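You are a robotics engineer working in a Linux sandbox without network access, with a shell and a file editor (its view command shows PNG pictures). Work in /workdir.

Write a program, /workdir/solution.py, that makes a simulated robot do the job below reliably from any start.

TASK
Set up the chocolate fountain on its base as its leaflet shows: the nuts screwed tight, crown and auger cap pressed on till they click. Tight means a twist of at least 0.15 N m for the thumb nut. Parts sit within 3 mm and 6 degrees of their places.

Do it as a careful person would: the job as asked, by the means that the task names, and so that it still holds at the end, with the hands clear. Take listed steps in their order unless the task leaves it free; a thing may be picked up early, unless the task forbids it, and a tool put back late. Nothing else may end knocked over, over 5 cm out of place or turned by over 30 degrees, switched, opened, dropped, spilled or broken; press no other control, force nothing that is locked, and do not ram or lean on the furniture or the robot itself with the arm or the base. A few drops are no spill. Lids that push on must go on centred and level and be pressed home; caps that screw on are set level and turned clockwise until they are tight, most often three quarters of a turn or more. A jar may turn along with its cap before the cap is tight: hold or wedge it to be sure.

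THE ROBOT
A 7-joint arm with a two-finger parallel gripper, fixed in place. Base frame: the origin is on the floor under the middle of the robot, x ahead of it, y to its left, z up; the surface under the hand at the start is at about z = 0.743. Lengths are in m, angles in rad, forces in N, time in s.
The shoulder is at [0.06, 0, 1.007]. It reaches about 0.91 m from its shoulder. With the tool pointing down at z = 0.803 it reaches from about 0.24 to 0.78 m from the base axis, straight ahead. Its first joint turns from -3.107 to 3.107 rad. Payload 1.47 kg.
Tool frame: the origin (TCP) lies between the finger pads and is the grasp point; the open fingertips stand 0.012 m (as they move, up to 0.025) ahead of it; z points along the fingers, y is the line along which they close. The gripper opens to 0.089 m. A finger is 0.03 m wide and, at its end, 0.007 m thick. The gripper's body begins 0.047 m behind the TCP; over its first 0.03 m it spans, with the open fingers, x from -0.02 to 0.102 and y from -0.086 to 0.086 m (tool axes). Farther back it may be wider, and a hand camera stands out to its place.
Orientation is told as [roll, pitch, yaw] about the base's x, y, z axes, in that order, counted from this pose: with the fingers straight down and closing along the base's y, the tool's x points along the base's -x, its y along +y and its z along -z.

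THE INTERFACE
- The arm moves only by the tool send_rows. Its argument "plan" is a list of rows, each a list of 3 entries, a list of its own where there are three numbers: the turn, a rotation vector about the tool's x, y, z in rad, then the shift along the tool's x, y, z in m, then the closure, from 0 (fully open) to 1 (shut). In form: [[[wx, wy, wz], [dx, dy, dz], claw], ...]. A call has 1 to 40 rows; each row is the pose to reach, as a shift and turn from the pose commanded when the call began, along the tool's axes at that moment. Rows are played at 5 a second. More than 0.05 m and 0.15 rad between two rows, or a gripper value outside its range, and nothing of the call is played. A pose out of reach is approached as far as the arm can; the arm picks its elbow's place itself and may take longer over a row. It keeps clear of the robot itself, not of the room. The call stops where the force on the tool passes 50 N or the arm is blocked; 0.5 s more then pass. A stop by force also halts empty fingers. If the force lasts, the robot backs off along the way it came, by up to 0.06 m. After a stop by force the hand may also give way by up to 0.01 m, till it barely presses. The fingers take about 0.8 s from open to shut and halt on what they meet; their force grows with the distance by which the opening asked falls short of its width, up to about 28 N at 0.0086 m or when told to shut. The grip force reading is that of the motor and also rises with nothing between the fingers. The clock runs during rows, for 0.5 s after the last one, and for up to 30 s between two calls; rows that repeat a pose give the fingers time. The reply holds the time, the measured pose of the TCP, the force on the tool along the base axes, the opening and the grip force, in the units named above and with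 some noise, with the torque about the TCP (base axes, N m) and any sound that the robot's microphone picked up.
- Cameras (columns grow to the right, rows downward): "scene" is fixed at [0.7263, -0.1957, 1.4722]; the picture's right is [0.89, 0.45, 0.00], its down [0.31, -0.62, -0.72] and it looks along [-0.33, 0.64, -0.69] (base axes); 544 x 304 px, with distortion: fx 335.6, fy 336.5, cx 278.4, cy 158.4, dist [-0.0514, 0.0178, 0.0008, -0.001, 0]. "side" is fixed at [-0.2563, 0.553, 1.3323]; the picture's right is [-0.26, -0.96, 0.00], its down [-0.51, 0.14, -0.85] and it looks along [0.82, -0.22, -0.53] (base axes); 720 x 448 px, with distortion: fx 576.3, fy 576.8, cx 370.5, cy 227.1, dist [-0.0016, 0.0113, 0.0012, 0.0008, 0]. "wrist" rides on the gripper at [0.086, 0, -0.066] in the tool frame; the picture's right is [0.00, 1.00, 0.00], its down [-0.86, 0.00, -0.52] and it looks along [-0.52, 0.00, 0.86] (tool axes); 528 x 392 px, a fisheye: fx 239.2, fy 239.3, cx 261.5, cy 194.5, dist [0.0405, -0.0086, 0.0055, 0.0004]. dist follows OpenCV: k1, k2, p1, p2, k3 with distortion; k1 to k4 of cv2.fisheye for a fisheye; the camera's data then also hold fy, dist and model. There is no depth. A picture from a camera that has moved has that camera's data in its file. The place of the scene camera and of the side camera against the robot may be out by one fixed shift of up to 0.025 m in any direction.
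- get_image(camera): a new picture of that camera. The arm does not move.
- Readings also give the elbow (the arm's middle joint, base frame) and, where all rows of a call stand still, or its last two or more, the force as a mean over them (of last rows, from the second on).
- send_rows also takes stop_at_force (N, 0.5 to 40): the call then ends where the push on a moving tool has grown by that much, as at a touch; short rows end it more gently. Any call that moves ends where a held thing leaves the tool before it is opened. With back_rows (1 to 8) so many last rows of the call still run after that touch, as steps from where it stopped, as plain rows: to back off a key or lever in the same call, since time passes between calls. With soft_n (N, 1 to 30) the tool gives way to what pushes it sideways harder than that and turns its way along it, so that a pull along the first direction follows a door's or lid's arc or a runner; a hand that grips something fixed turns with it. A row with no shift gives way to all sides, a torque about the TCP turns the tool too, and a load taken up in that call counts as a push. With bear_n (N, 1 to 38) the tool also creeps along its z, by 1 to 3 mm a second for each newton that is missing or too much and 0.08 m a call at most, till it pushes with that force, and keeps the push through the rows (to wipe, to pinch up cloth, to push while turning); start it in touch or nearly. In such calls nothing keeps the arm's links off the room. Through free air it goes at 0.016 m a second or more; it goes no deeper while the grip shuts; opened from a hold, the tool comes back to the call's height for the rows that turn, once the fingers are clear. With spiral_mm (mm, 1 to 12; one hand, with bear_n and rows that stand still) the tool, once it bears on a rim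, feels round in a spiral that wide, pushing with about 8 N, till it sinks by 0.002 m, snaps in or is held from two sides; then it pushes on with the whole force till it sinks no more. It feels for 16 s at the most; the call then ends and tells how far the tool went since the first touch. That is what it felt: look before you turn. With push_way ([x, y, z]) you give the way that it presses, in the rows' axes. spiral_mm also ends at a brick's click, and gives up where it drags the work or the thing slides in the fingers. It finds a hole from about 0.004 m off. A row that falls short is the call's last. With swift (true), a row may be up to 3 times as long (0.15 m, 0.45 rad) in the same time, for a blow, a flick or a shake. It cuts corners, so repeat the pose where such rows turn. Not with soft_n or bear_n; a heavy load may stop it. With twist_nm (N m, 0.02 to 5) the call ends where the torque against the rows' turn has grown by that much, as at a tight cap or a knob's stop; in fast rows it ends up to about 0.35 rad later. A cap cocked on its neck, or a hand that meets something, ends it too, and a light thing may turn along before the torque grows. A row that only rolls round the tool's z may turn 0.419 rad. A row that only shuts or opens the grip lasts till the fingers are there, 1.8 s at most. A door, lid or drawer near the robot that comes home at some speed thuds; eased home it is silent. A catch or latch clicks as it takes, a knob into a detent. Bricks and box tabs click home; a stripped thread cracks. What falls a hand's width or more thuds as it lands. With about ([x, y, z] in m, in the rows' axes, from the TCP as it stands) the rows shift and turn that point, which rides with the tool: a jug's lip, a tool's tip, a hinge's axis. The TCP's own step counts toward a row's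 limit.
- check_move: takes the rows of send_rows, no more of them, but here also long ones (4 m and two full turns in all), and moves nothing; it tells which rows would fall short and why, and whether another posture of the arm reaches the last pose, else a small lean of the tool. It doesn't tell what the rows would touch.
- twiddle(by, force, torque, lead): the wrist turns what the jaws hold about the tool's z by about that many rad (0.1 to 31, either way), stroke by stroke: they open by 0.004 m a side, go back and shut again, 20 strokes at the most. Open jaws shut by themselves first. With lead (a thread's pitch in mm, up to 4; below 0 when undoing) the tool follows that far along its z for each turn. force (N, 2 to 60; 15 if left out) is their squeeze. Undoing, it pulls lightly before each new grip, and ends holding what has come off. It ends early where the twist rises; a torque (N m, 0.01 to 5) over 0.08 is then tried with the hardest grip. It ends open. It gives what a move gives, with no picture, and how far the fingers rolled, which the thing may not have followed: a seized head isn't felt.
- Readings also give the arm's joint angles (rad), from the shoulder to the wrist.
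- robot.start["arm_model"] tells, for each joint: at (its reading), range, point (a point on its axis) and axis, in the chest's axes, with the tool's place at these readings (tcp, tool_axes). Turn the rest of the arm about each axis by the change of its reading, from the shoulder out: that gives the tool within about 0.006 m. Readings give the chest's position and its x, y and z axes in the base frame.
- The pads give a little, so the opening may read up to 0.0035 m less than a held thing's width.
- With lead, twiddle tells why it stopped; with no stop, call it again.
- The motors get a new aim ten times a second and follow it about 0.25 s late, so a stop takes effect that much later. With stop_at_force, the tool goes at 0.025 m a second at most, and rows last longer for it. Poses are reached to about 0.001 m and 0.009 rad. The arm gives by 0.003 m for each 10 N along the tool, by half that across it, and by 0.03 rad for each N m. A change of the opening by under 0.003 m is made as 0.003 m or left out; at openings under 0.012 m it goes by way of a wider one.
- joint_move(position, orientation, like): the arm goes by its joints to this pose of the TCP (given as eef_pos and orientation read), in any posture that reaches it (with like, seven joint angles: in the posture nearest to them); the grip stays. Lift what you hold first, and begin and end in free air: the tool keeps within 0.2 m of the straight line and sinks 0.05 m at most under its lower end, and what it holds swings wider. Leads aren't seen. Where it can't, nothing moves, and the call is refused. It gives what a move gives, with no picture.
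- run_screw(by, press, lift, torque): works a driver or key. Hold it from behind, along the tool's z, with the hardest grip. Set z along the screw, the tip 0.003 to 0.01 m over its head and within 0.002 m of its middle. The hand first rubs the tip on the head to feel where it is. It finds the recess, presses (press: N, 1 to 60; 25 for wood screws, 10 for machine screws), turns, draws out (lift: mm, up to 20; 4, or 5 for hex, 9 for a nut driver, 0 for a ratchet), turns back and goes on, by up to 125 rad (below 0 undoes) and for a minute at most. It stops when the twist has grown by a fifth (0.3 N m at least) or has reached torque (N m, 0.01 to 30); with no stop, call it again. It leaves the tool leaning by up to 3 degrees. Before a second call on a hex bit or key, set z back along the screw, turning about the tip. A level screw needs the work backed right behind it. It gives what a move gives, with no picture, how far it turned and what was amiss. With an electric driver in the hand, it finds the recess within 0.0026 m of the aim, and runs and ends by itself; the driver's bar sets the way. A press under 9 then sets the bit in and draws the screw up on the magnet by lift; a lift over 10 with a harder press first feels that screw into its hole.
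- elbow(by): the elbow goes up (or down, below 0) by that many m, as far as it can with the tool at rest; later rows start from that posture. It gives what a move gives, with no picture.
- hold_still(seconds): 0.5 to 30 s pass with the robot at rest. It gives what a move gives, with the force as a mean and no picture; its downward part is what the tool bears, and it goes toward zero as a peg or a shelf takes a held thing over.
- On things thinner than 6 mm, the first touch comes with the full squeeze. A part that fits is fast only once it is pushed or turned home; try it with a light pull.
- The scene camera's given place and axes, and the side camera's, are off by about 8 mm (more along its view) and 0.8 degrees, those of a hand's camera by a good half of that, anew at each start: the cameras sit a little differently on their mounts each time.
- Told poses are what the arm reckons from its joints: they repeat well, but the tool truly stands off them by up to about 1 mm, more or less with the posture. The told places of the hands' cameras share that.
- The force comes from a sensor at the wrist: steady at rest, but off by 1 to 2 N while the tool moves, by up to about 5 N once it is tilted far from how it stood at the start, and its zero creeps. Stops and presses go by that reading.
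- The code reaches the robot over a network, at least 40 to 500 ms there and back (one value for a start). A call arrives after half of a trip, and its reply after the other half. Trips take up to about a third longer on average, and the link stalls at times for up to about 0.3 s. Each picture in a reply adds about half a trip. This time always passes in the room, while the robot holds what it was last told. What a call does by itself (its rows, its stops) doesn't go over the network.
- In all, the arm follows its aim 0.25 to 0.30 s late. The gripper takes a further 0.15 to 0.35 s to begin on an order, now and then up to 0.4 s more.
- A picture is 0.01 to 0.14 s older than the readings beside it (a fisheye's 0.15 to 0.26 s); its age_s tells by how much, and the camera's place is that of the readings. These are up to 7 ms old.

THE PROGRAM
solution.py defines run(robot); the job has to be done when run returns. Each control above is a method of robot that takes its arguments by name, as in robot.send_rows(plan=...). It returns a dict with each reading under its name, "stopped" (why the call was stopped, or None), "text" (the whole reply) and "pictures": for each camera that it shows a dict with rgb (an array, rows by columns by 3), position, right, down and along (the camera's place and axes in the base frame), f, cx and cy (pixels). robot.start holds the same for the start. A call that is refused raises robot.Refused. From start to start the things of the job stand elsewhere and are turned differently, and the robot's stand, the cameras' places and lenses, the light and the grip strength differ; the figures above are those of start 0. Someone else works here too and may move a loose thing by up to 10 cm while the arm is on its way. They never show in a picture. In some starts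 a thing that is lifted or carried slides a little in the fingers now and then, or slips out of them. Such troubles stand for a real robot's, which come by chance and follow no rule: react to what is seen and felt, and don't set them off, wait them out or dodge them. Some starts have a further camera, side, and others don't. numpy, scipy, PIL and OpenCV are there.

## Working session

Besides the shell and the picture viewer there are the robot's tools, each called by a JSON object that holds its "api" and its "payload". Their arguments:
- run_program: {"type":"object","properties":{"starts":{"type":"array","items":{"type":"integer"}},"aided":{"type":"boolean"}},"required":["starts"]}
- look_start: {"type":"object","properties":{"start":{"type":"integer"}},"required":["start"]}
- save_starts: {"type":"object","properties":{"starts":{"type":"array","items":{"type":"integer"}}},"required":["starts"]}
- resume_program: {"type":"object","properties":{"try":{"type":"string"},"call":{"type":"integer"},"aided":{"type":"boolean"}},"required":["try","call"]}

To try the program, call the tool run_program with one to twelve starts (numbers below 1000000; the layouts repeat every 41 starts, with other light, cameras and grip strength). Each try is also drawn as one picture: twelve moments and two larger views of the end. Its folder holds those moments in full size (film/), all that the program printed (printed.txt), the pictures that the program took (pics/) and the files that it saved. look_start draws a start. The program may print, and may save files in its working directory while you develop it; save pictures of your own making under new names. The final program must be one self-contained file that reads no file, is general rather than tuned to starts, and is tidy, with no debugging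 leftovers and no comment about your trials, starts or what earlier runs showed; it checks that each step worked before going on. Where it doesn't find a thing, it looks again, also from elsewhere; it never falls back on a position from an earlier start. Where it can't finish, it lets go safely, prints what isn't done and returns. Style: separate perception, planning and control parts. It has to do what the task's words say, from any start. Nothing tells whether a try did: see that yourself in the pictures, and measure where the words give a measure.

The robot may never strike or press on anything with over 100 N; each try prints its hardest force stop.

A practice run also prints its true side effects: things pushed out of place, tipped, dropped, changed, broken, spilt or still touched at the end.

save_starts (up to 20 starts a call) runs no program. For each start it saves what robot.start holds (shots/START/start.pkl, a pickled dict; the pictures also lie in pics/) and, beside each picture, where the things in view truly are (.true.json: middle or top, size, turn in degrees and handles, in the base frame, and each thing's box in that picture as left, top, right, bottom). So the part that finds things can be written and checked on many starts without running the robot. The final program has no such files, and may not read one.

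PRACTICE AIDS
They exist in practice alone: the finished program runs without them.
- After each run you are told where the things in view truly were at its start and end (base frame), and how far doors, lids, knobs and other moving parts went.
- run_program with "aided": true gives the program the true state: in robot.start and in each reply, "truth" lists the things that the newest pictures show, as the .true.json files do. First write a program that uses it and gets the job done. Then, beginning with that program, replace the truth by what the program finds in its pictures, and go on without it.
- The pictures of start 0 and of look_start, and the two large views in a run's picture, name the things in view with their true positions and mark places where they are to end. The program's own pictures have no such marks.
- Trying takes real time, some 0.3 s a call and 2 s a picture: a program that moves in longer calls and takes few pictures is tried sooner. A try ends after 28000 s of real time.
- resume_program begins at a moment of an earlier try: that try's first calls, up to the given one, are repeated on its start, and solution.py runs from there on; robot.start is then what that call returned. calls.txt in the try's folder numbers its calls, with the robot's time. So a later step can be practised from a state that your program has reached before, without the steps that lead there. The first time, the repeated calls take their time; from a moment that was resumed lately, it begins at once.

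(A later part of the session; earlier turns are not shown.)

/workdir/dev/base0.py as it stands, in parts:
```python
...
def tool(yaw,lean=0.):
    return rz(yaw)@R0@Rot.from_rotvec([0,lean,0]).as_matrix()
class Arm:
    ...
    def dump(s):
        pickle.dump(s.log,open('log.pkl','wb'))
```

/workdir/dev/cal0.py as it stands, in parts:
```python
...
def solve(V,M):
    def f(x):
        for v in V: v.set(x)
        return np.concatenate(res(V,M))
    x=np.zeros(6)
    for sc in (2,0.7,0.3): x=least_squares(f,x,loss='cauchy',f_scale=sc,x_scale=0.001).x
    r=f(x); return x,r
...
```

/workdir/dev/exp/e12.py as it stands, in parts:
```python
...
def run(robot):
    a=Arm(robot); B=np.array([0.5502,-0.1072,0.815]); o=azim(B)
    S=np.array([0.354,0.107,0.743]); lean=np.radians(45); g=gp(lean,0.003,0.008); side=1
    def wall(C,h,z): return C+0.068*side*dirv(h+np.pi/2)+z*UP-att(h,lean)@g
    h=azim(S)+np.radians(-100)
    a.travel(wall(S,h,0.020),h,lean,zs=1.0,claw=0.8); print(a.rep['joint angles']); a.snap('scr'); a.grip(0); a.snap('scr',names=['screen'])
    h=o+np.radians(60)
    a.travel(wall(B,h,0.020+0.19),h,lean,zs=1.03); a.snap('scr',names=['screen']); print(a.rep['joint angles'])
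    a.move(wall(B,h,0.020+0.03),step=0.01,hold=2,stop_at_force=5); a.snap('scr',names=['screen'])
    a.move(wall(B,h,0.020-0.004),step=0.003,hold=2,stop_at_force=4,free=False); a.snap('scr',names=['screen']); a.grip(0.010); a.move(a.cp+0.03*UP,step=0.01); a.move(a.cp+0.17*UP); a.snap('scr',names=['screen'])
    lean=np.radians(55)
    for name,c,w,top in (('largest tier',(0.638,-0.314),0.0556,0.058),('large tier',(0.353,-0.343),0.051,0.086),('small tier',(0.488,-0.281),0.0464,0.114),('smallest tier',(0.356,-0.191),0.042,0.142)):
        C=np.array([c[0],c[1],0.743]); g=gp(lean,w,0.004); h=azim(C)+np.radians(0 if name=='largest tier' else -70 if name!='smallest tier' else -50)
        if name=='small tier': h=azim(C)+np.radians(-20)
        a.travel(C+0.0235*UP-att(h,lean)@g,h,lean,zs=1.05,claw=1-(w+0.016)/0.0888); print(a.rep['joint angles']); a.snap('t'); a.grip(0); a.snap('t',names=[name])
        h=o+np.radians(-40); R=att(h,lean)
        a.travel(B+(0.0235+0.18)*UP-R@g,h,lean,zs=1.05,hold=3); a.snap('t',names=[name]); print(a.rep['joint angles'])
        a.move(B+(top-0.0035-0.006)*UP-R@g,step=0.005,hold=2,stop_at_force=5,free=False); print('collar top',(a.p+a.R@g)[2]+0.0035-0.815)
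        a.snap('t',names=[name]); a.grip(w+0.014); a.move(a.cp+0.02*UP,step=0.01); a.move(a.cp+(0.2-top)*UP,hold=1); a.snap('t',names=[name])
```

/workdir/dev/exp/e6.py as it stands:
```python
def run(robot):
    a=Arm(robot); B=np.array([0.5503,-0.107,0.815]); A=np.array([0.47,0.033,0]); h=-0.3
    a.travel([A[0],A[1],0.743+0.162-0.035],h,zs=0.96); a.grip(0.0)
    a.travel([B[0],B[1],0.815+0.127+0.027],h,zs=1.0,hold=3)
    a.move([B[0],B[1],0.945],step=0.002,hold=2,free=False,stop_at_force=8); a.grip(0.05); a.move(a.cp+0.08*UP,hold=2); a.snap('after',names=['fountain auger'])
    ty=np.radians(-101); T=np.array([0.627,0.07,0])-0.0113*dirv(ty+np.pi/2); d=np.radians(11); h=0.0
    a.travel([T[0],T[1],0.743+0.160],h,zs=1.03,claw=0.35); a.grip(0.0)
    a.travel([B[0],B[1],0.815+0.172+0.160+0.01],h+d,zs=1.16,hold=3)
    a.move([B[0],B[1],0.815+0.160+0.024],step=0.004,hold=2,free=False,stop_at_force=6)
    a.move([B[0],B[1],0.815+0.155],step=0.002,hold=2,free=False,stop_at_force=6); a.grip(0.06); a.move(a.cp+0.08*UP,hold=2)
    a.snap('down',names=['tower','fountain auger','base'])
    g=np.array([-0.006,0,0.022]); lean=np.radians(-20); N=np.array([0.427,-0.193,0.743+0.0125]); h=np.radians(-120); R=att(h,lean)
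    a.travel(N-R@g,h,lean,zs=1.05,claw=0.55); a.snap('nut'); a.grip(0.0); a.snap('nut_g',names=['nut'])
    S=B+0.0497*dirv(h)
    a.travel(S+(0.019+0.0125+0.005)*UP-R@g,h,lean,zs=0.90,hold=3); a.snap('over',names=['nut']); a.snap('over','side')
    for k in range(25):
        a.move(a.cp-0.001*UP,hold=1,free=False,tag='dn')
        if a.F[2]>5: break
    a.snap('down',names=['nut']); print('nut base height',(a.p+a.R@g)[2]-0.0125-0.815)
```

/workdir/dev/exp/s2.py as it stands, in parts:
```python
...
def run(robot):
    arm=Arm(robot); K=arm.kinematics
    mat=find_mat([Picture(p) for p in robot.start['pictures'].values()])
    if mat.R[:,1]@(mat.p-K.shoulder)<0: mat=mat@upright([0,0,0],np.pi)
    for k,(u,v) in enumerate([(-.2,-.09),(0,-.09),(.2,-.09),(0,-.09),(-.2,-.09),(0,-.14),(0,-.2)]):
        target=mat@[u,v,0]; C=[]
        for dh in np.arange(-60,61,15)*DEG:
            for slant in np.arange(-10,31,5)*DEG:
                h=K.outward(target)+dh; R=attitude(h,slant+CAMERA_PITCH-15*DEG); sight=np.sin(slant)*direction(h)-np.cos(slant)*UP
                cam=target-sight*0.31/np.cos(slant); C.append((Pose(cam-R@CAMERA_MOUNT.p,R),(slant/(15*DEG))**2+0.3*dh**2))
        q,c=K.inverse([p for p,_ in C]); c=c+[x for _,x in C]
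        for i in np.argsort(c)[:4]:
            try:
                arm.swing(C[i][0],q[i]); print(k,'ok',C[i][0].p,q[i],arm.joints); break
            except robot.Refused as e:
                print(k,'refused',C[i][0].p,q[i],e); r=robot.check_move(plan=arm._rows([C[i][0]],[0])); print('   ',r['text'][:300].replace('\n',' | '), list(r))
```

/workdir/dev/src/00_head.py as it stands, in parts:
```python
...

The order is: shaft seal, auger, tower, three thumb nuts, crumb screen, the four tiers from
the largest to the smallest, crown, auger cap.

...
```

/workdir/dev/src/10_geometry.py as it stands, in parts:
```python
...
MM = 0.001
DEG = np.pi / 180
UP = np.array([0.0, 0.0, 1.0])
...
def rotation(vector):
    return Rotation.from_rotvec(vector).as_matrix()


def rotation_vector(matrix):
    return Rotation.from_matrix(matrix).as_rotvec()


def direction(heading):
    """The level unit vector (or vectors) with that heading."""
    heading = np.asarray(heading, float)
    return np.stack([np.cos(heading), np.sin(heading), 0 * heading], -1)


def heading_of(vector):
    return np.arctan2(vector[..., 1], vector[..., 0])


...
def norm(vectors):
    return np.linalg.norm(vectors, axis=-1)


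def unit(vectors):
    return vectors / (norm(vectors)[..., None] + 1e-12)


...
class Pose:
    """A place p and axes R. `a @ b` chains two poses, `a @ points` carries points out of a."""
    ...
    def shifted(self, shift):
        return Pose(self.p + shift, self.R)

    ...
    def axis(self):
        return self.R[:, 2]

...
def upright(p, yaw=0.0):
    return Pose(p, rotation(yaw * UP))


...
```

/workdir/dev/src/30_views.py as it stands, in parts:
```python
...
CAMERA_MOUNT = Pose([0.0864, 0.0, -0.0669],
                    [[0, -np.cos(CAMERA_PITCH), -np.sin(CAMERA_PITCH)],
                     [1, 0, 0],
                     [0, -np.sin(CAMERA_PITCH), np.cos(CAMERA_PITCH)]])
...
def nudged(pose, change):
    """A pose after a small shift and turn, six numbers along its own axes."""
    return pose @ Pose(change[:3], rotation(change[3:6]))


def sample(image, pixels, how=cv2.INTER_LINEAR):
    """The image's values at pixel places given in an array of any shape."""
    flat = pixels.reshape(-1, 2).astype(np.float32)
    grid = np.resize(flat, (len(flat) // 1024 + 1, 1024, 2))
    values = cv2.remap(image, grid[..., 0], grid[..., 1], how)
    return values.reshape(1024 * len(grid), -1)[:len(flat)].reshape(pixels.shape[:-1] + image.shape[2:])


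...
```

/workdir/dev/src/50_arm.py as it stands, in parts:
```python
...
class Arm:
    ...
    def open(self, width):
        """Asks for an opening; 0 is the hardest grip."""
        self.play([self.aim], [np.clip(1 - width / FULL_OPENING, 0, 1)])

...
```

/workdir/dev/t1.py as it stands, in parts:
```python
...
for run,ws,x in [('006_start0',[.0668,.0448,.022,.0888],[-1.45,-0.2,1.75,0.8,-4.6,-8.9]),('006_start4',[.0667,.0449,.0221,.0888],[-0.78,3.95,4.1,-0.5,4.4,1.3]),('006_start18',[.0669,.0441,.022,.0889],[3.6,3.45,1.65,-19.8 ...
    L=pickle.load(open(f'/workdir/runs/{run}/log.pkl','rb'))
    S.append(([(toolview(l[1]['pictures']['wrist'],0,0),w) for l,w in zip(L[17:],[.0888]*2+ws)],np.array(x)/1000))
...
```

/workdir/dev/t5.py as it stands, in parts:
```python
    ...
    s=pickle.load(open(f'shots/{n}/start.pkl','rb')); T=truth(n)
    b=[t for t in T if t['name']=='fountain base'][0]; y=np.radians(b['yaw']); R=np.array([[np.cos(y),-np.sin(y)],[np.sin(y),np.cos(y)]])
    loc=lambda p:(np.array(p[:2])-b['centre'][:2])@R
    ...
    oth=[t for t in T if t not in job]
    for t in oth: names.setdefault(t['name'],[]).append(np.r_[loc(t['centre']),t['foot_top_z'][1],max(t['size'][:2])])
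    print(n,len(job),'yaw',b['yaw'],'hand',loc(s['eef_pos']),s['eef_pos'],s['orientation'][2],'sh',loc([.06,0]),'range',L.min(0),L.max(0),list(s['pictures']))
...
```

View /workdir/tmp/a.png

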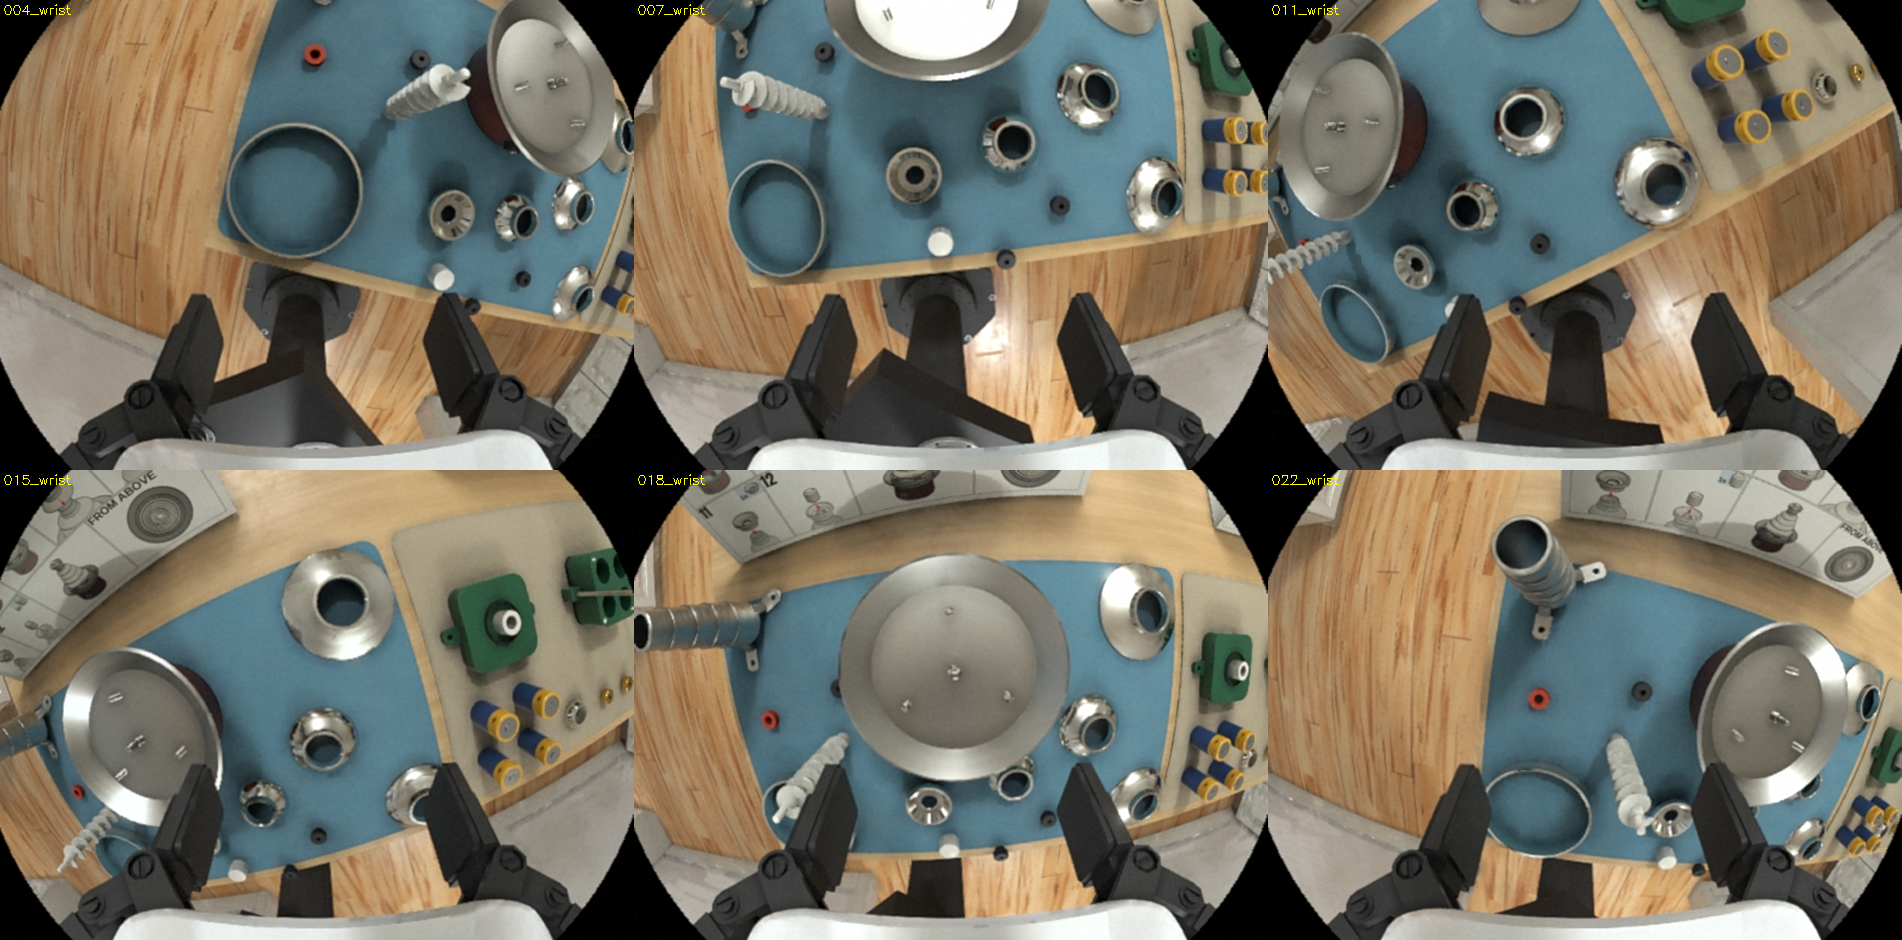

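```bash
cd /workdir && cat > dev/src/20_shapes.py <<'E'
# ======================================================================================
# Shapes of the parts and of the hand
# ======================================================================================


def stroke(corners, spacing=2 * MM):
    """Points and directions along a chain of straight edges."""
    points, tangents = [], []
    for a, b in itertools.pairwise(np.asarray(corners, float)):
        count = max(1, round(norm(b - a) / spacing))
        points.append(a + np.outer((np.arange(count) + 0.5) / count, b - a))
        tangents.append(np.tile(unit(b - a), (count, 1)))
    return np.concatenate(points), np.concatenate(tangents)


def circle(radius, height, centre=np.zeros(3)):
    """Points and directions along a level circle."""
    angles = np.linspace(0, 2 * np.pi, int(np.clip(4.5 * radius / MM, 16, 120)), endpoint=False)
    return centre + radius * direction(angles) + height * UP, direction(angles + np.pi / 2)


def joined(edges):
    return tuple(np.concatenate(column) for column in zip(*edges))


class Turned:
    """A body of revolution. The outline runs outward, up and back in, as (radius, height) in mm."""

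    def __init__(self, outline, rings=(), at=(0, 0, 0), sides=True):
        self.outline = MM * np.array(outline, float)
        self.at = MM * np.array(at, float)
        self.rings = [circle(MM * radius, MM * height, self.at) for radius, height in rings]
        self.sides = sides
        self.start = self.outline
        self.run = np.roll(self.outline, -1, 0) - self.outline

    def edges(self, eye):
        """The rings, and the lines where the sides turn away from an eye."""
        eye = eye - self.at
        edges = list(self.rings)
        for (radius, height), (widening, rise) in zip(self.start, self.run):
            if not self.sides or rise < 3 * MM or radius == 0:
                continue
            cosine = (radius + widening / rise * (eye[2] - height)) / (np.hypot(*eye[:2]) + 1e-9)
            if abs(cosine) < 0.95:
                for way in direction(heading_of(eye) + np.arccos(cosine) * np.array([-1, 1])):
                    foot = self.at + radius * way + height * UP
                    edges.append(stroke([foot, foot + widening * way + rise * UP]))
        return edges

    def hides(self, eye, points):
        """Which points lie behind this body, seen from the eye."""
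        eye, rays = eye - self.at, (points - eye)[:, None]
        (radius, height), (widening, rise) = self.start.T, self.run.T
        rise = np.where(rise == 0, 1e-5, rise)
        slope = widening / rise
        at_eye, growth = radius + slope * (eye[2] - height), slope * rays[..., 2]
        a = rays[..., 0] ** 2 + rays[..., 1] ** 2 - growth ** 2
        b = rays[..., 0] * eye[0] + rays[..., 1] * eye[1] - at_eye * growth
        c = eye[0] ** 2 + eye[1] ** 2 - at_eye ** 2
        root = np.sqrt(np.maximum(b * b - a * c, 0))
        hidden = np.zeros(len(points), bool)
        for sign in (-1, 1):
            t = (sign * root - b) / (a + 1e-15)
            share = (eye[2] + t * rays[..., 2] - height) / rise
            hidden |= ((root > 0) & (t > 0) & ((1 - t) * norm(rays) > 1.5 * MM)
                       & (share > 0) & (share < 1)).any(1)
        return hidden


class Shape:
    """A part: turned bodies, further edges and a coloured face, about its upright axis."""

    MARGIN = 60  # mm round the part for which its distance is tabled

    def __init__(self, name, bodies, lines=(), period=0.0, colour=None, face=(), skirt=()):
        self.name, self.bodies, self.lines = name, bodies, list(lines)
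        self.period = period  # the turn after which it looks the same; 0 if it is round
        self.colour = colour
        self.face = [circle(MM * radius, MM * height)[0] for radius, height in face]
        outlines = [body.outline + [np.hypot(*body.at[:2]), body.at[2]] for body in bodies]
        outlines += [MM * np.array(skirt, float)] if skirt else []
        corners = np.concatenate(outlines)
        self.radius, self.top, self.bottom = *corners.max(0), corners[:, 1].min()
        self._table = self._distances(outlines)

    def _distances(self, outlines):
        size = np.array([self.top - self.bottom, self.radius]) / MM + self.MARGIN
        solid = np.zeros(size.astype(int), np.uint8)
        for outline in outlines:
            cv2.fillPoly(solid, [np.round((outline - [0, self.bottom]) / MM).astype(np.int32)], 1)
        solid = np.maximum.accumulate(solid[::-1])[::-1]
        return MM * (distance_transform_edt(solid == 0) - distance_transform_edt(solid))

    def distance(self, points):
        """How far points are from the part and all that is under it."""
        rows = np.round((points[..., 2] - self.bottom) / MM).astype(int)
        columns = np.round(np.hypot(points[..., 0], points[..., 1]) / MM).astype(int)
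        return self._table[np.clip(rows, 0, len(self._table) - 1),
                           np.minimum(columns, self._table.shape[1] - 1)]

    def edges(self, eye):
        return joined(self.lines + [edge for body in self.bodies for edge in body.edges(eye)])

    def hides(self, eye, points):
        return np.any([body.hides(eye, points) for body in self.bodies], 0)


def tube(inner, outer, bottom, top):
    return [(inner, bottom), (outer, bottom), (outer, top), (inner, top)]


STUD_CIRCLE = 49.7
STUD_HEADINGS = np.array([0, 120, 240]) * DEG


def base_shape():
    """Its origin is the middle of the bowl's floor; x points to a stud."""
    bowl = Turned([(0, -72), (66, -72), (66, -3), (73, -3), (93.5, 19.5), (90.5, 21.5), (70.8, 0), (0, 0)],
                  [(70.8, 0), (90.5, 21.5), (93.5, 19.5)], sides=False)
    studs = [Turned(tube(0, 2.75, 0, 17.5), [(2.75, 0), (2.75, 17.5)], STUD_CIRCLE * way)
             for way in direction(STUD_HEADINGS)]
    shaft = Turned(tube(0, 5, 0, 10), [(5, 0), (5, 10)])
    square = Turned(tube(0, 4, 10, 22), sides=False)
    return Shape("base", [bowl, shaft, square] + studs, period=120 * DEG)


def auger_shape():
    pitch, low, high = 16, 16, 146
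    angles = np.arange(0, 2 * np.pi * (high - low) / pitch, 0.3)
    helix = MM * (13 * direction(angles) + np.outer(low + angles * pitch / (2 * np.pi), UP))
    core = Turned([(0, 0), (9, 0), (9, 16), (5, 16), (5, 148), (3, 148), (3, 162), (0, 162)],
                  [(9, 0), (9, 16), (3, 162)])
    return Shape("auger", [core], [stroke(helix, 1)], 360 * DEG, "white", [(2, 162), (9, 8), (5, 80)],
                 skirt=tube(0, 13, 0, 148))


def tower_shape():
    """x points along one of its feet."""
    heights, radii = [0, 46, 74, 102, 130, 158], [26.25, 24, 21.75, 19.5, 17.25]
    wall = [(radius, heights[k + end]) for k, radius in enumerate(radii) for end in (0, 1)]
    body = Turned([(14.25, 0)] + wall + [(14.25, 158)], wall[1::2] + [(14.25, 158)])
    lines = []
    for heading in STUD_HEADINGS:
        turn = rotation(heading * UP)
        lines.append(stroke(MM * np.array([(38, -9, 4), (59, -9, 4), (59, 9, 4), (38, 9, 4)]) @ turn.T))
        lines.append(circle(3.3 * MM, 4 * MM, STUD_CIRCLE * MM * turn[:, 0]))
    return Shape("tower", [body], lines, 120 * DEG, skirt=[(0, 0), (60, 0), (60, 4), (38, 4), (36, 20), (0, 20)])


def tier_shape(name, bore, collar, rim):
    outline = [(rim - 1.5, 0), (rim, 1), (collar, 19), (collar, 27), (bore, 27), (bore, 14.5), (collar, 14.5)]
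    return Shape(name, [Turned(outline, [(rim, 1), (collar, 19), (collar, 27), (bore, 27)])])


BASE = base_shape()
SEAL = Shape("shaft seal", [Turned(tube(5.2, 11, 0, 10), [(11, 0), (11, 10), (5.2, 10), (5.2, 0)])],
             colour="red", face=[(7, 10), (9, 10)])
AUGER = auger_shape()
TOWER = tower_shape()
NUT = Shape("thumb nut", [Turned([(2.8, 0), (7.5, 0), (7.5, 6), (11, 6), (11, 16), (2.8, 16)],
                                 [(7.5, 0), (11, 6), (11, 16), (2.8, 16)])],
            colour="dark", face=[(5, 16), (9, 16)])
SCREEN = Shape("crumb screen", [Turned(tube(66.5, 69.5, 0, 24), [(66.5, 24), (69.5, 24), (66.5, 0), (69.5, 0)])])
TIERS = [tier_shape("largest tier", 24.4, 27.8, 61), tier_shape("large tier", 22, 25.5, 52),
         tier_shape("small tier", 19.8, 23.2, 43), tier_shape("smallest tier", 17.5, 21, 35)]
CROWN = Shape("crown", [Turned([(17.5, 0), (21, 0), (21, 8), (28, 20), (28, 22), (25, 22), (17, 11), (9.8, 11),
                                (9.8, 8), (17.5, 8)], [(28, 22), (25, 22), (17, 11), (9.8, 11)])])
CAP = Shape("auger cap", [Turned(tube(0, 12.8, 0, 28), [(12.8, 0), (12.8, 28)])],
            colour="white", face=[(4, 28), (9, 28)])

FULL_OPENING = 0.0888
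PAD_HALF_WIDTH = 15 * MM


def tip_reach(width):
    """How far the fingertips stand ahead of the TCP at an opening."""
    swing = 0.035465 - (FULL_OPENING - width) / 2
    return np.sqrt(0.055 ** 2 - swing ** 2) - 0.029939


def hand_boxes(width):
    """The hand as boxes in the tool frame: (lowest corner, highest corner) of each."""
    pad, tip = width / 2 / MM, tip_reach(width) / MM
    knuckle = 57 + 0.66 * pad
    finger = [((-16, pad, tip - 40), (16, pad + 7, tip)),
              ((-9, pad + 7, tip - 40), (9, pad + 14, tip - 10)),
              ((-20, pad, tip - 56), (20, pad + 24, tip - 34)),
              ((-20, max(pad - 22, 0), -60), (20, pad + 32, tip - 48)),
              ((-12, pad, -75), (12, knuckle, -38))]
    other = [((x0, -y1, z0), (x1, -y0, z1)) for (x0, y0, z0), (x1, y1, z1) in finger]
    body = [((-24, -52, -80), (24, 52, -46)), ((-31, -52, -120), (31, 52, -80)),
            ((-38, -52, -190), (38, 52, -120)), ((-57, -16, -120), (-31, 16, -82))]
    camera = [((78, -14, -101), (112, 14, -66)), ((55, -10, -118), (85, 10, -88)),
              ((31, -10, -130), (58, 10, -105))]
    return MM * np.array(finger + other + body + camera, float)


E
cat > dev/src/31_fit.py <<'E'
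class Thing:
    """A part in the room."""

    def __init__(self, shape, pose):
        self.shape, self.pose = shape, pose

    def hides(self, eye, points):
        inverse = self.pose.inverse()
        return self.shape.hides(inverse @ eye, inverse @ points)

    def edges(self, eye):
        points, tangents = self.shape.edges(self.pose.inverse() @ eye)
        return self.pose @ points, tangents @ self.pose.R.T


class View(Picture):
    """A picture of the hand's camera, with the hand's pose and opening."""

    GAMMA = 1.5
    STEP = 0.25  # pixels between the samples across an edge

    def __init__(self, data, tool, width, mount):
        super().__init__(data)
        self.tool, self.width = tool, width
        self.camera = tool @ mount
        self.light = (self.rgb.astype(np.float32) / 255) ** self.GAMMA

    def framed(self, pixels, border=5):
        size = np.array(self.rgb.shape[1::-1])
        return ((pixels > border) & (pixels < size - border)).all(-1) & (norm(pixels - self.centre) < 255)

    def behind_hand(self, points, margin=1 * MM):
        inverse = self.tool.inverse()
        eye = inverse @ self.camera.p
        rays = (inverse @ points - eye)[:, None, None] + 1e-12
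        boxes = hand_boxes(self.width)[:-3] + margin * np.array([[-1], [1]])
        crossings = (boxes - eye) / rays
        entry, leave = crossings.min(2).max(2), crossings.max(2).min(2)
        return ((entry < leave) & (entry < 1) & (leave > 0)).any(1)

    def sees(self, points, things):
        seen = self.framed(self.pixels(points)) & ~self.behind_hand(points)
        eye = self.camera.p
        for thing in things:
            shape = thing.shape
            middle = thing.pose @ ((shape.top + shape.bottom) / 2 * UP)
            size = np.hypot(shape.radius, (shape.top - shape.bottom) / 2)
            near = np.flatnonzero(seen & (norm(np.cross(unit(points - eye), middle - eye)) < size))
            if len(near):
                seen[near] = ~thing.hides(eye, points[near])
        return seen

    def edge_strength(self, pixels, normals, reach, brightening=False):
        """Along each normal: how strong an edge lies at each offset, from 0 to 1."""
        offsets = np.arange(-reach, reach + self.STEP / 2, self.STEP)
        across = pixels[:, None] + offsets[:, None] * normals[:, None]
        along = 1.2 * np.c_[-normals[:, 1], normals[:, 0]][:, None]
        left, middle, right = (sample(self.light, across + side * along, cv2.INTER_CUBIC) for side in (-1, 0, 1))
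        mean, blur = (left + middle + right) / 3, 0.6 / self.STEP
        slopes = gaussian_filter1d(mean, blur, axis=1, order=1) / self.STEP
        slope = slopes.sum(2) / np.sqrt(3) if brightening else norm(slopes)
        skew = norm(gaussian_filter1d(right - left, blur, axis=1)) / 2.4
        grey_levels = (slope - 0.7 * skew) * 100 / np.cbrt(np.abs(mean).mean(2) + 0.003)
        peaks = np.zeros(slope.shape, bool)
        peaks[:, 2:-2] = (slope[:, 2:-2] > slope[:, 1:-3]) & (slope[:, 2:-2] >= slope[:, 3:-1])
        return np.where(peaks, np.tanh(np.clip(grey_levels - 1, 0, None) / 6), 0)


class Trace:
    """Edges of a model in a view. `locate(x, points)` gives their pixels for the unknowns x."""

    def __init__(self, view, locate, points, tangents, brighter=None, weight=1.0):
        self.view, self.locate, self.points, self.tangents = view, locate, points, tangents
        self.brighter = brighter  # where given, the way in which the picture gets brighter
        self.weight = weight

    def linearised(self, x, spread):
        """The pixels, their normals, and how far they move along those for each unknown."""
        pixels = self.locate(x, self.points)
        tangents = unit(self.locate(x, self.points + 1e-4 * self.tangents) - pixels)
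        normals = np.c_[tangents[:, 1], -tangents[:, 0]]
        if self.brighter is not None:
            way = self.locate(x, self.points + 1e-4 * self.brighter) - pixels
            normals *= np.sign((way * normals).sum(1))[:, None]
        moves = [((self.locate(x + 0.01 * step, self.points) - pixels) * normals).sum(1) / 0.01
                 for step in np.diag(spread)]
        return pixels, normals, np.transpose(moves)


def align(traces_at, spread, rounds=3, tries=3000, start=None):
    """The unknowns that put a model's edges on the pictures' edges, and the share that then fit.

    The unknowns are expected within `spread` of zero. Many guesses are scored against edges
    looked up along the model's normals; the best are drawn to the nearest edges.
    """
    spread = np.array(spread, float) + 1e-9
    x = np.zeros(len(spread)) if start is None else np.array(start, float)
    random = np.random.default_rng(0)
    share = 0.0
    for scale in 0.35 ** np.arange(rounds):
        traces = [trace for trace in traces_at(x) if len(trace.points)]
        if sum(len(trace.points) for trace in traces) < 12:
            return x, 0.0
        linear = [trace.linearised(x, spread) for trace in traces]
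        moves = np.concatenate([part[2] for part in linear]).astype(np.float32)
        reach = int(np.clip(2.2 * scale * np.percentile(norm(moves), 90) + 3, 4, 30))
        strength = np.concatenate([trace.view.edge_strength(pixels, normals, reach, trace.brighter is not None)
                                   for trace, (pixels, normals, _) in zip(traces, linear)])
        weights = np.concatenate([np.full(len(trace.points), trace.weight) for trace in traces])
        guesses = scale * random.standard_normal((int(tries * scale) + 1, len(x))).astype(np.float32)
        guesses[0] = 0
        step, share = _best_step(strength * weights[:, None], moves, guesses, x / spread)
        x = x + step * spread
        share /= weights.sum()
    return x, share


def _best_step(strength, moves, guesses, offset):
    count, length = strength.shape
    places = View.STEP * (np.arange(length) - length // 2)
    evidence = 0.3  # neighbouring points of an edge do not count as independent

    def look_up(table, steps, points=np.arange(count)):
        columns = np.rint(steps @ moves[points].T / View.STEP).astype(int) + length // 2
        return table[points, np.clip(columns, 0, length - 1)]

    def merit(gain, steps, points=np.arange(count)):
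        fitting = look_up(np.minimum(gain, strength.max()), steps, points).mean(1) * count
        return evidence * fitting - 0.5 * ((steps + offset) ** 2).sum(1), fitting

    steps = guesses
    for blur, kept in ((1.4, 24), (0.9, 8), (0.6, 3)):
        kernel = np.exp(-0.5 * ((places[:, None] - places) / blur) ** 2)
        gain = strength @ kernel
        target = (strength * places) @ kernel / (gain + 1e-9)
        some = np.arange(0, count, 1 + count // 500)
        steps = steps[np.argsort(-merit(gain, steps, some)[0])[:kept]]
        for _ in range(8):
            pull = evidence / blur ** 2 * look_up(np.minimum(gain, strength.max()), steps)
            normal = (pull[:, None] * moves.T) @ moves + np.eye(len(offset))
            steps = np.linalg.solve(normal, ((pull * look_up(target, steps)) @ moves - offset)[..., None])[..., 0]
    merits, fitting = merit(gain, steps)
    return steps[merits.argmax()], fitting[merits.argmax()]


def fit(things, views, others, spread, frame=None, **options):
    """Moves things as one onto their edges in the views; gives the share of edges that fit.

    `spread` is how far they may shift along and turn about the axes of `frame`.
    """
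    frame = frame or Pose(things[0].pose.p)
    carried = [frame.inverse() @ thing.pose for thing in things]

    def place(x):
        for thing, pose in zip(things, carried):
            thing.pose = nudged(frame, x) @ pose

    def traces_at(x):
        place(x)
        inverse = nudged(frame, x).inverse()
        for view in views:
            points, tangents = joined([thing.edges(view.camera.p) for thing in things])
            seen = view.sees(points, things + others)
            yield Trace(view, lambda x, points, view=view: view.pixels(nudged(frame, x) @ points),
                        inverse @ points[seen], tangents[seen] @ inverse.R.T)

    x, share = align(traces_at, spread, **options)
    place(x)
    return share


def finger_edges(width):
    """Edges of the dark fingers against the room: points, directions, and the way outward."""
    pad, tip = width / 2 / MM + 0.05, tip_reach(width) / MM
    edges = []
    for side in (-1, 1):
        lines = [((16.23, pad + 6.79, tip - 4), (16.23, pad + 6.79, tip - 12), (1, 1, 0)),
                 ((15, pad + 3.2, tip - 1.7), (15, pad + 5.5, tip - 1.7), (1, 0, 1))]
        if width > 0.03:
            lines += [((-10, pad, tip - 1.62), (10, pad, tip - 1.62), (0, -1, 1)),
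                      ((-14.66, pad, tip - 6), (-14.66, pad, tip - 34), (-1, -1, 0))]
        for a, b, outward in lines:
            points, tangents = stroke(MM * np.array([a, b]) * [1, side, 1], 0.9 * MM)
            edges.append((points, tangents, np.tile(np.multiply(outward, [1, side, 1]), (len(points), 1))))
    return joined(edges)


def calibrate(views, mount, spread, things=(), others=()):
    """The camera's true place on the hand: from the fingers, and from things seen from many sides."""
    poses = [thing.pose for thing in things]
    palm = stroke(MM * np.array([(20.83, -16, -46.06), (20.83, 16, -46.06)]))

    def traces_at(x):
        for view in views:
            def on_hand(x, points, view=view):
                return view.pixels(points, nudged(mount, x))

            view.camera = view.tool @ nudged(mount, x)
            yield Trace(view, on_hand, *finger_edges(view.width), weight=2 / len(views))
            yield Trace(view, on_hand, *palm, weight=2 / len(views))
        for k, (thing, pose) in enumerate(zip(things, poses)):
            thing.pose = pose.shifted(x[6 + 3 * k:9 + 3 * k])
            for view in views:
                def in_room(x, points, view=view, k=k):
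                    return view.pixels(points + x[6 + 3 * k:9 + 3 * k], view.tool @ nudged(mount, x))

                points, tangents = thing.edges(view.camera.p)
                seen = view.sees(points, list(things) + list(others))
                yield Trace(view, in_room, points[seen] - x[6 + 3 * k:9 + 3 * k], tangents[seen])

    x, share = align(traces_at, list(spread) + [1.5 * MM, 1.5 * MM, 0.7 * MM] * len(things),
                     tries=300 if things else 20000)
    for view in views:
        view.camera = view.tool @ nudged(mount, x)
    for k, (thing, pose) in enumerate(zip(things, poses)):
        thing.pose = pose.shifted(x[6 + 3 * k:9 + 3 * k])
    return nudged(mount, x), share


E
cat > dev/lib.py <<'E'
import pickle,glob,time,json,sys,os
_src=''.join(open(f).read() for f in sorted(glob.glob('/workdir/dev/src/*.py')))
open('/workdir/tmp/all.py','w').write(_src)
exec(compile(_src,'/workdir/tmp/all.py','exec'))
np.set_printoptions(suppress=True,linewidth=220,precision=2)
SHAPES={'fountain base':BASE,'shaft seal':SEAL,'fountain auger':AUGER,'fountain tower':TOWER,'crumb screen':SCREEN,'thumb nut':NUT,'fountain crown':CROWN,'auger cap':CAP,**{t.name:t for t in TIERS}}
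def true_thing(t):
    s=SHAPES.get(t['name'])
    if s is None: return None
    c=np.array(t['centre']); y=t['yaw']*DEG; z=t['foot_top_z'][0] if t['tilt']<2 else c[2]-s.top/2
    if s is BASE: z+=0.072
    if s in(BASE,TOWER): y+=np.pi/2
    if s is TOWER: c=c-0.0113*direction(y)
    th=Thing(s,upright([c[0],c[1],z],y)); th.tilt=t['tilt']; return th
def start_truth(n):
    T={}
    for f in glob.glob(f'/workdir/shots/{n}/pics/*.true.json'):
        for t in json.load(open(f))['things']: T[(t['name'],tuple(t['centre']))]=t
    return [x for x in map(true_thing,T.values()) if x]
def load(run,mount=CAMERA_MOUNT):
    V=[]
    for e in pickle.load(open(f'/workdir/runs/{run}/log.pkl','rb')):
        if 'wrist' in e[1]['pictures']:
            v=View(e[1]['pictures']['wrist'],Pose(e[2],e[3]),e[4] if len(e)>4 else FULL_OPENING,mount); v.tag=e[0]; v.rep=e[1]; V.append(v)
    return V
def mount_of(x): return nudged(CAMERA_MOUNT,np.array(x)*1e-3)
def mount_x(m): d=CAMERA_MOUNT.inverse()@m; return np.r_[d.p,rotation_vector(d.R)]*1e3
def overlay(v,things,others=(),scale=4,half=None,size=None,plain=False,text=''):
    P=np.concatenate([t.edges(v.camera.p)[0] for t in things]); seen=v.sees(P,list(things)+list(others)); uv=v.pixels(P)
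    lo,hi=uv.min(0),uv.max(0); c=(lo+hi)/2; half=half or (hi-lo).max()/2+6
    if size: scale=size/(2*half)
    n=int(round(2*half*scale)); M=np.array([[scale,0,-(c[0]-half)*scale],[0,scale,-(c[1]-half)*scale]])
    im=cv2.warpAffine(v.rgb[...,::-1],M,(n,n),flags=cv2.INTER_CUBIC)
    if not plain:
        for u in uv[seen]: cv2.circle(im,tuple(int(a) for a in (M@[*u,1])*16),13,(0,255,0),-1,cv2.LINE_AA,4)
    cv2.putText(im,text,(3,14),0,.45,(0,255,255)); return im
def sheet(ims,cols,name='a'):
    ims=list(ims); ims+=[ims[0]*0]*(-len(ims)%cols)
    cv2.imwrite(f'/workdir/tmp/{name}.png',np.vstack([np.hstack(ims[i:i+cols]) for i in range(0,len(ims),cols)]))
E
cat > dev/t9.py <<'E'
exec(open('/workdir/dev/lib.py').read())
for n in (0,1,2,5,6,7,8):
    V=load(f'021_start{n}'); T=start_truth(n); t=time.time()
    m,s=calibrate(V,CAMERA_MOUNT,[3*MM]*3+[0.01]*3); print(n,'fingers',mount_x(m),round(s,2),round(time.time()-t,1))
    big=[x for x in T if x.shape in[BASE,SCREEN]+TIERS]; p0=[x.pose.p for x in big]; t=time.time()
    m,s=calibrate(V,m,[0.7*MM]*3+[0.005]*3,big,[x for x in T if x not in big]); print('  room   ',mount_x(m),round(s,2),round(time.time()-t,1),*[(x.pose.p-p)*1e3 for x,p in zip(big,p0)])
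E
python3 dev/t9.py
```

```text
0 fingers [-1.63 -0.52  1.73 -1.84 -4.47 -9.14] 0.89 0.3
  room    [-1.16  0.04  1.87  1.46 -5.36 -7.48] 0.72 2.1 [ 0.52 -1.4  -0.75] [ 0.2  -0.3  -0.73] [-0.03 -0.95 -0.77] [-0.04 -0.66 -1.11] [-0.39 -0.7  -1.22] [ 0.06 -0.72 -1.33]
1 fingers [ 1.5  -1.2  -6.08  3.38  5.86 -4.03] 0.88 0.3
  room    [ 1.49 -1.82 -5.93 -3.7   6.39 -4.61] 0.7 2.3 [-0.18  0.08  0.42] [-0.08 -0.06  0.51] [-1.34  0.23 -0.08] [-1.09  0.49  0.26] [-0.79 -0.16 -0.02] [-0.77  0.72  0.1 ]
2 fingers [-3.96 -3.59  9.75  7.57 -6.52  2.06] 0.68 0.3
  room    [ -2.87  -4.55  10.15  -3.65 -12.89   8.73] 0.55 2.2 [-0.35  0.38  1.13] [-0.25  0.67  0.03] [0.26 1.52 0.63] [ 0.94  0.02 -1.2 ] [0.53 0.16 0.16] [ 0.51  0.34 -0.09]
5 fingers [-0.98  4.02  8.75  2.36 -2.76  4.56] 0.87 0.3
  room    [-0.51  4.21  8.83  3.35 -5.81  5.75] 0.68 2.1 [ 0.35 -0.93 -0.61] [ 0.18 -0.2  -0.18] [-0.64 -0.89 -1.12] [-0.99  0.1  -0.99] [-0.31 -1.01 -1.12] [-0.69 -0.53 -0.89]
6 fingers [-4.52 -1.72 -0.92  2.31  1.82  1.04] 0.88 0.3
  room    [-4.92 -1.97 -0.76 -1.84  5.42  0.2 ] 0.66 2.2 [-0.56  0.17 -0.13] [-0.19  0.25 -0.28] [-0.66  0.61 -1.01] [-0.28 -0.31 -1.01] [ 0.18 -0.05 -0.72] [-0.47  0.35 -0.67]
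7 fingers [-0.73 -2.33  1.87 -5.57 -0.54 -8.21] 0.76 0.3
  room    [-1.01 -2.32  1.77 -5.26  2.08 -7.93] 0.54 2.2 [-0.39  0.47 -0.48] [-0.03  0.01 -0.39] [ 0.13  1.15 -1.27] [-0.14  0.31 -1.18] [-0.22  0.65 -0.87] [-0.8   0.43 -0.67]
8 fingers [-2.05  6.14  6.06 -7.03 -1.43  6.37] 0.28 0.3
  room    [-2.16  1.46 16.4   7.32 -2.35 -3.83] 0.69 2.1 [-0.59  0.09  3.59] [0.11 0.65 2.83] [-0.18 -0.17  2.73] [-0.34 -0.12  1.42] [-0.    0.15  2.37] [0.44 0.63 2.15]
```

```bash
cd /workdir && cat > dev/t9.py <<'E'
exec(open('/workdir/dev/lib.py').read())
M={}
for n in (0,1,2,5,6,7,8):
    V=load(f'021_start{n}'); T=start_truth(n); t=time.time()
    m,s=calibrate(V,CAMERA_MOUNT,[4*MM,4*MM,8*MM]+[0.012]*3); print(n,'fingers',mount_x(m),round(s,2),round(time.time()-t,1))
    big=[x for x in T if x.shape in[BASE,SCREEN]+TIERS]; p0=[x.pose.p for x in big]; t=time.time()
    for k in range(2): m,s=calibrate(V,m,[1*MM]*3+[0.007]*3,big,[x for x in T if x not in big])
    print('  room   ',mount_x(m),round(s,2),round(time.time()-t,1),*[(x.pose.p-p)*1e3 for x,p in zip(big,p0)]); M[n]=mount_x(m)
pickle.dump(M,open('/workdir/tmp/mounts.pkl','wb'))
E
python3 dev/t9.py; cat > dev/t10.py <<'E'
exec(open('/workdir/dev/lib.py').read())
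m=mount_of([-1.4,-0.1,1.55,0.9,-4.7,-9.2]); V=load('005_start0',m)[5:]+load('006_start0',m)[:19]+load('004_start0',m); T=start_truth(0)
ims=[]
for name in sys.argv[1:]:
    th=[t for t in T if name in t.shape.name][0]; oth=[t for t in T if t is not th]; c=th.pose@(th.shape.top/2*UP)
    Vs=sorted([v for v in V if v.sees(c[None],oth)[0]],key=lambda v:norm(v.camera.p-c))[:5]; p=th.pose
    s=fit([th],Vs,oth,[1.5*MM,1.5*MM,.3*MM,0,0,(0.05 if th.shape.period else 0)+(2 if th.shape is AUGER else 0)],tries=10000); print(name,round(s,2),(th.pose.p-p.p)*1e3,(th.pose.yaw-p.yaw)/DEG,[round(norm(v.camera.p-c),2) for v in Vs])
    for v in Vs[:3]: ims+=[overlay(v,[th],oth,size=330,plain=True),overlay(v,[th],oth,size=330)]
sheet(ims,6)
E
python3 dev/t10.py base auger tower crown
```

```text
0 fingers [-1.71 -0.54  1.73 -2.02 -3.97 -9.46] 0.89 0.4
  room    [-0.73  0.42  2.32  2.9  -6.3  -7.65] 0.72 4.8 [ 0.53 -1.55 -1.15] [ 0.29 -0.35 -1.04] [ 0.07 -1.13 -1.5 ] [-0.02 -0.84 -1.93] [-0.34 -0.81 -1.83] [ 0.07 -0.79 -1.93]
1 fingers [ 1.45 -1.19 -6.09  3.54  6.17 -4.19] 0.88 0.3
  room    [ 1.49 -1.84 -5.95 -3.8   6.39 -4.61] 0.7 4.6 [-0.19  0.08  0.45] [-0.08 -0.06  0.56] [-1.35  0.22 -0.07] [-1.11  0.5   0.31] [-0.81 -0.16  0.01] [-0.79  0.72  0.12]
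2 fingers [-4.03 -3.78  9.86  5.58 -5.98  1.9 ] 0.68 0.3
  room    [ -2.86  -4.61  10.15  -3.89 -12.91   8.76] 0.55 4.4 [-0.35  0.4   1.15] [-0.25  0.67  0.06] [0.24 1.52 0.66] [ 1.   -0.03 -1.29] [0.52 0.16 0.12] [ 0.5   0.34 -0.09]
5 fingers [-0.95  4.03  8.75  2.52 -2.93  4.64] 0.87 0.3
  room    [-0.49  4.24  8.88  3.52 -5.88  5.74] 0.68 4.2 [ 0.36 -0.93 -0.67] [ 0.17 -0.19 -0.25] [-0.6  -0.91 -1.28] [-0.98  0.05 -1.14] [-0.3  -1.01 -1.23] [-0.69 -0.53 -1.  ]
6 fingers [-4.66 -1.72 -0.92  2.27  2.79  0.6 ] 0.88 0.3
  room    [-4.91 -1.95 -0.72 -1.69  5.37  0.17] 0.66 4.5 [-0.56  0.18 -0.17] [-0.2   0.26 -0.34] [-0.64  0.62 -1.11] [-0.25 -0.34 -1.16] [ 0.2  -0.05 -0.8 ] [-0.47  0.36 -0.76]
7 fingers [-0.83 -2.39  1.88 -6.2   0.1  -8.54] 0.76 0.4
  room    [-0.99 -2.3   1.82 -5.08  1.99 -7.96] 0.54 4.8 [-0.38  0.48 -0.54] [-0.03  0.02 -0.48] [ 0.21  1.14 -1.47] [-0.14  0.26 -1.36] [-0.19  0.64 -0.98] [-0.8   0.43 -0.81]
8 fingers [-2.57 -1.   18.91  5.22 -3.26 -3.39] 0.79 0.4
  room    [-2.72 -0.94 19.07  3.91 -1.3  -4.  ] 0.71 4.4 [0.28 0.14 0.35] [ 0.59  0.79 -0.02] [ 0.59 -0.14 -0.27] [ 0.44 -0.15 -0.87] [ 0.67 -0.04 -0.69] [ 1.05  0.43 -0.73]
base 0.59 [ 0.63 -1.1  -0.19] 0.5882572102242246 [np.float64(0.14), np.float64(0.15), np.float64(0.15), np.float64(0.15), np.float64(0.15)]
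auger 0.3 [ 0.05 -0.56 -0.02] -40.20838008928842 [np.float64(0.18), np.float64(0.18), np.float64(0.18), np.float64(0.2), np.float64(0.2)]
tower 0.53 [ 0.71 -0.81 -0.64] 0.22272333546609444 [np.float64(0.18), np.float64(0.18), np.float64(0.18), np.float64(0.22), np.float64(0.24)]
crown 0.46 [ 0.66 -0.6   0.75] 0.0 [np.float64(0.12), np.float64(0.12), np.float64(0.13), np.float64(0.16), np.float64(0.17)]
```

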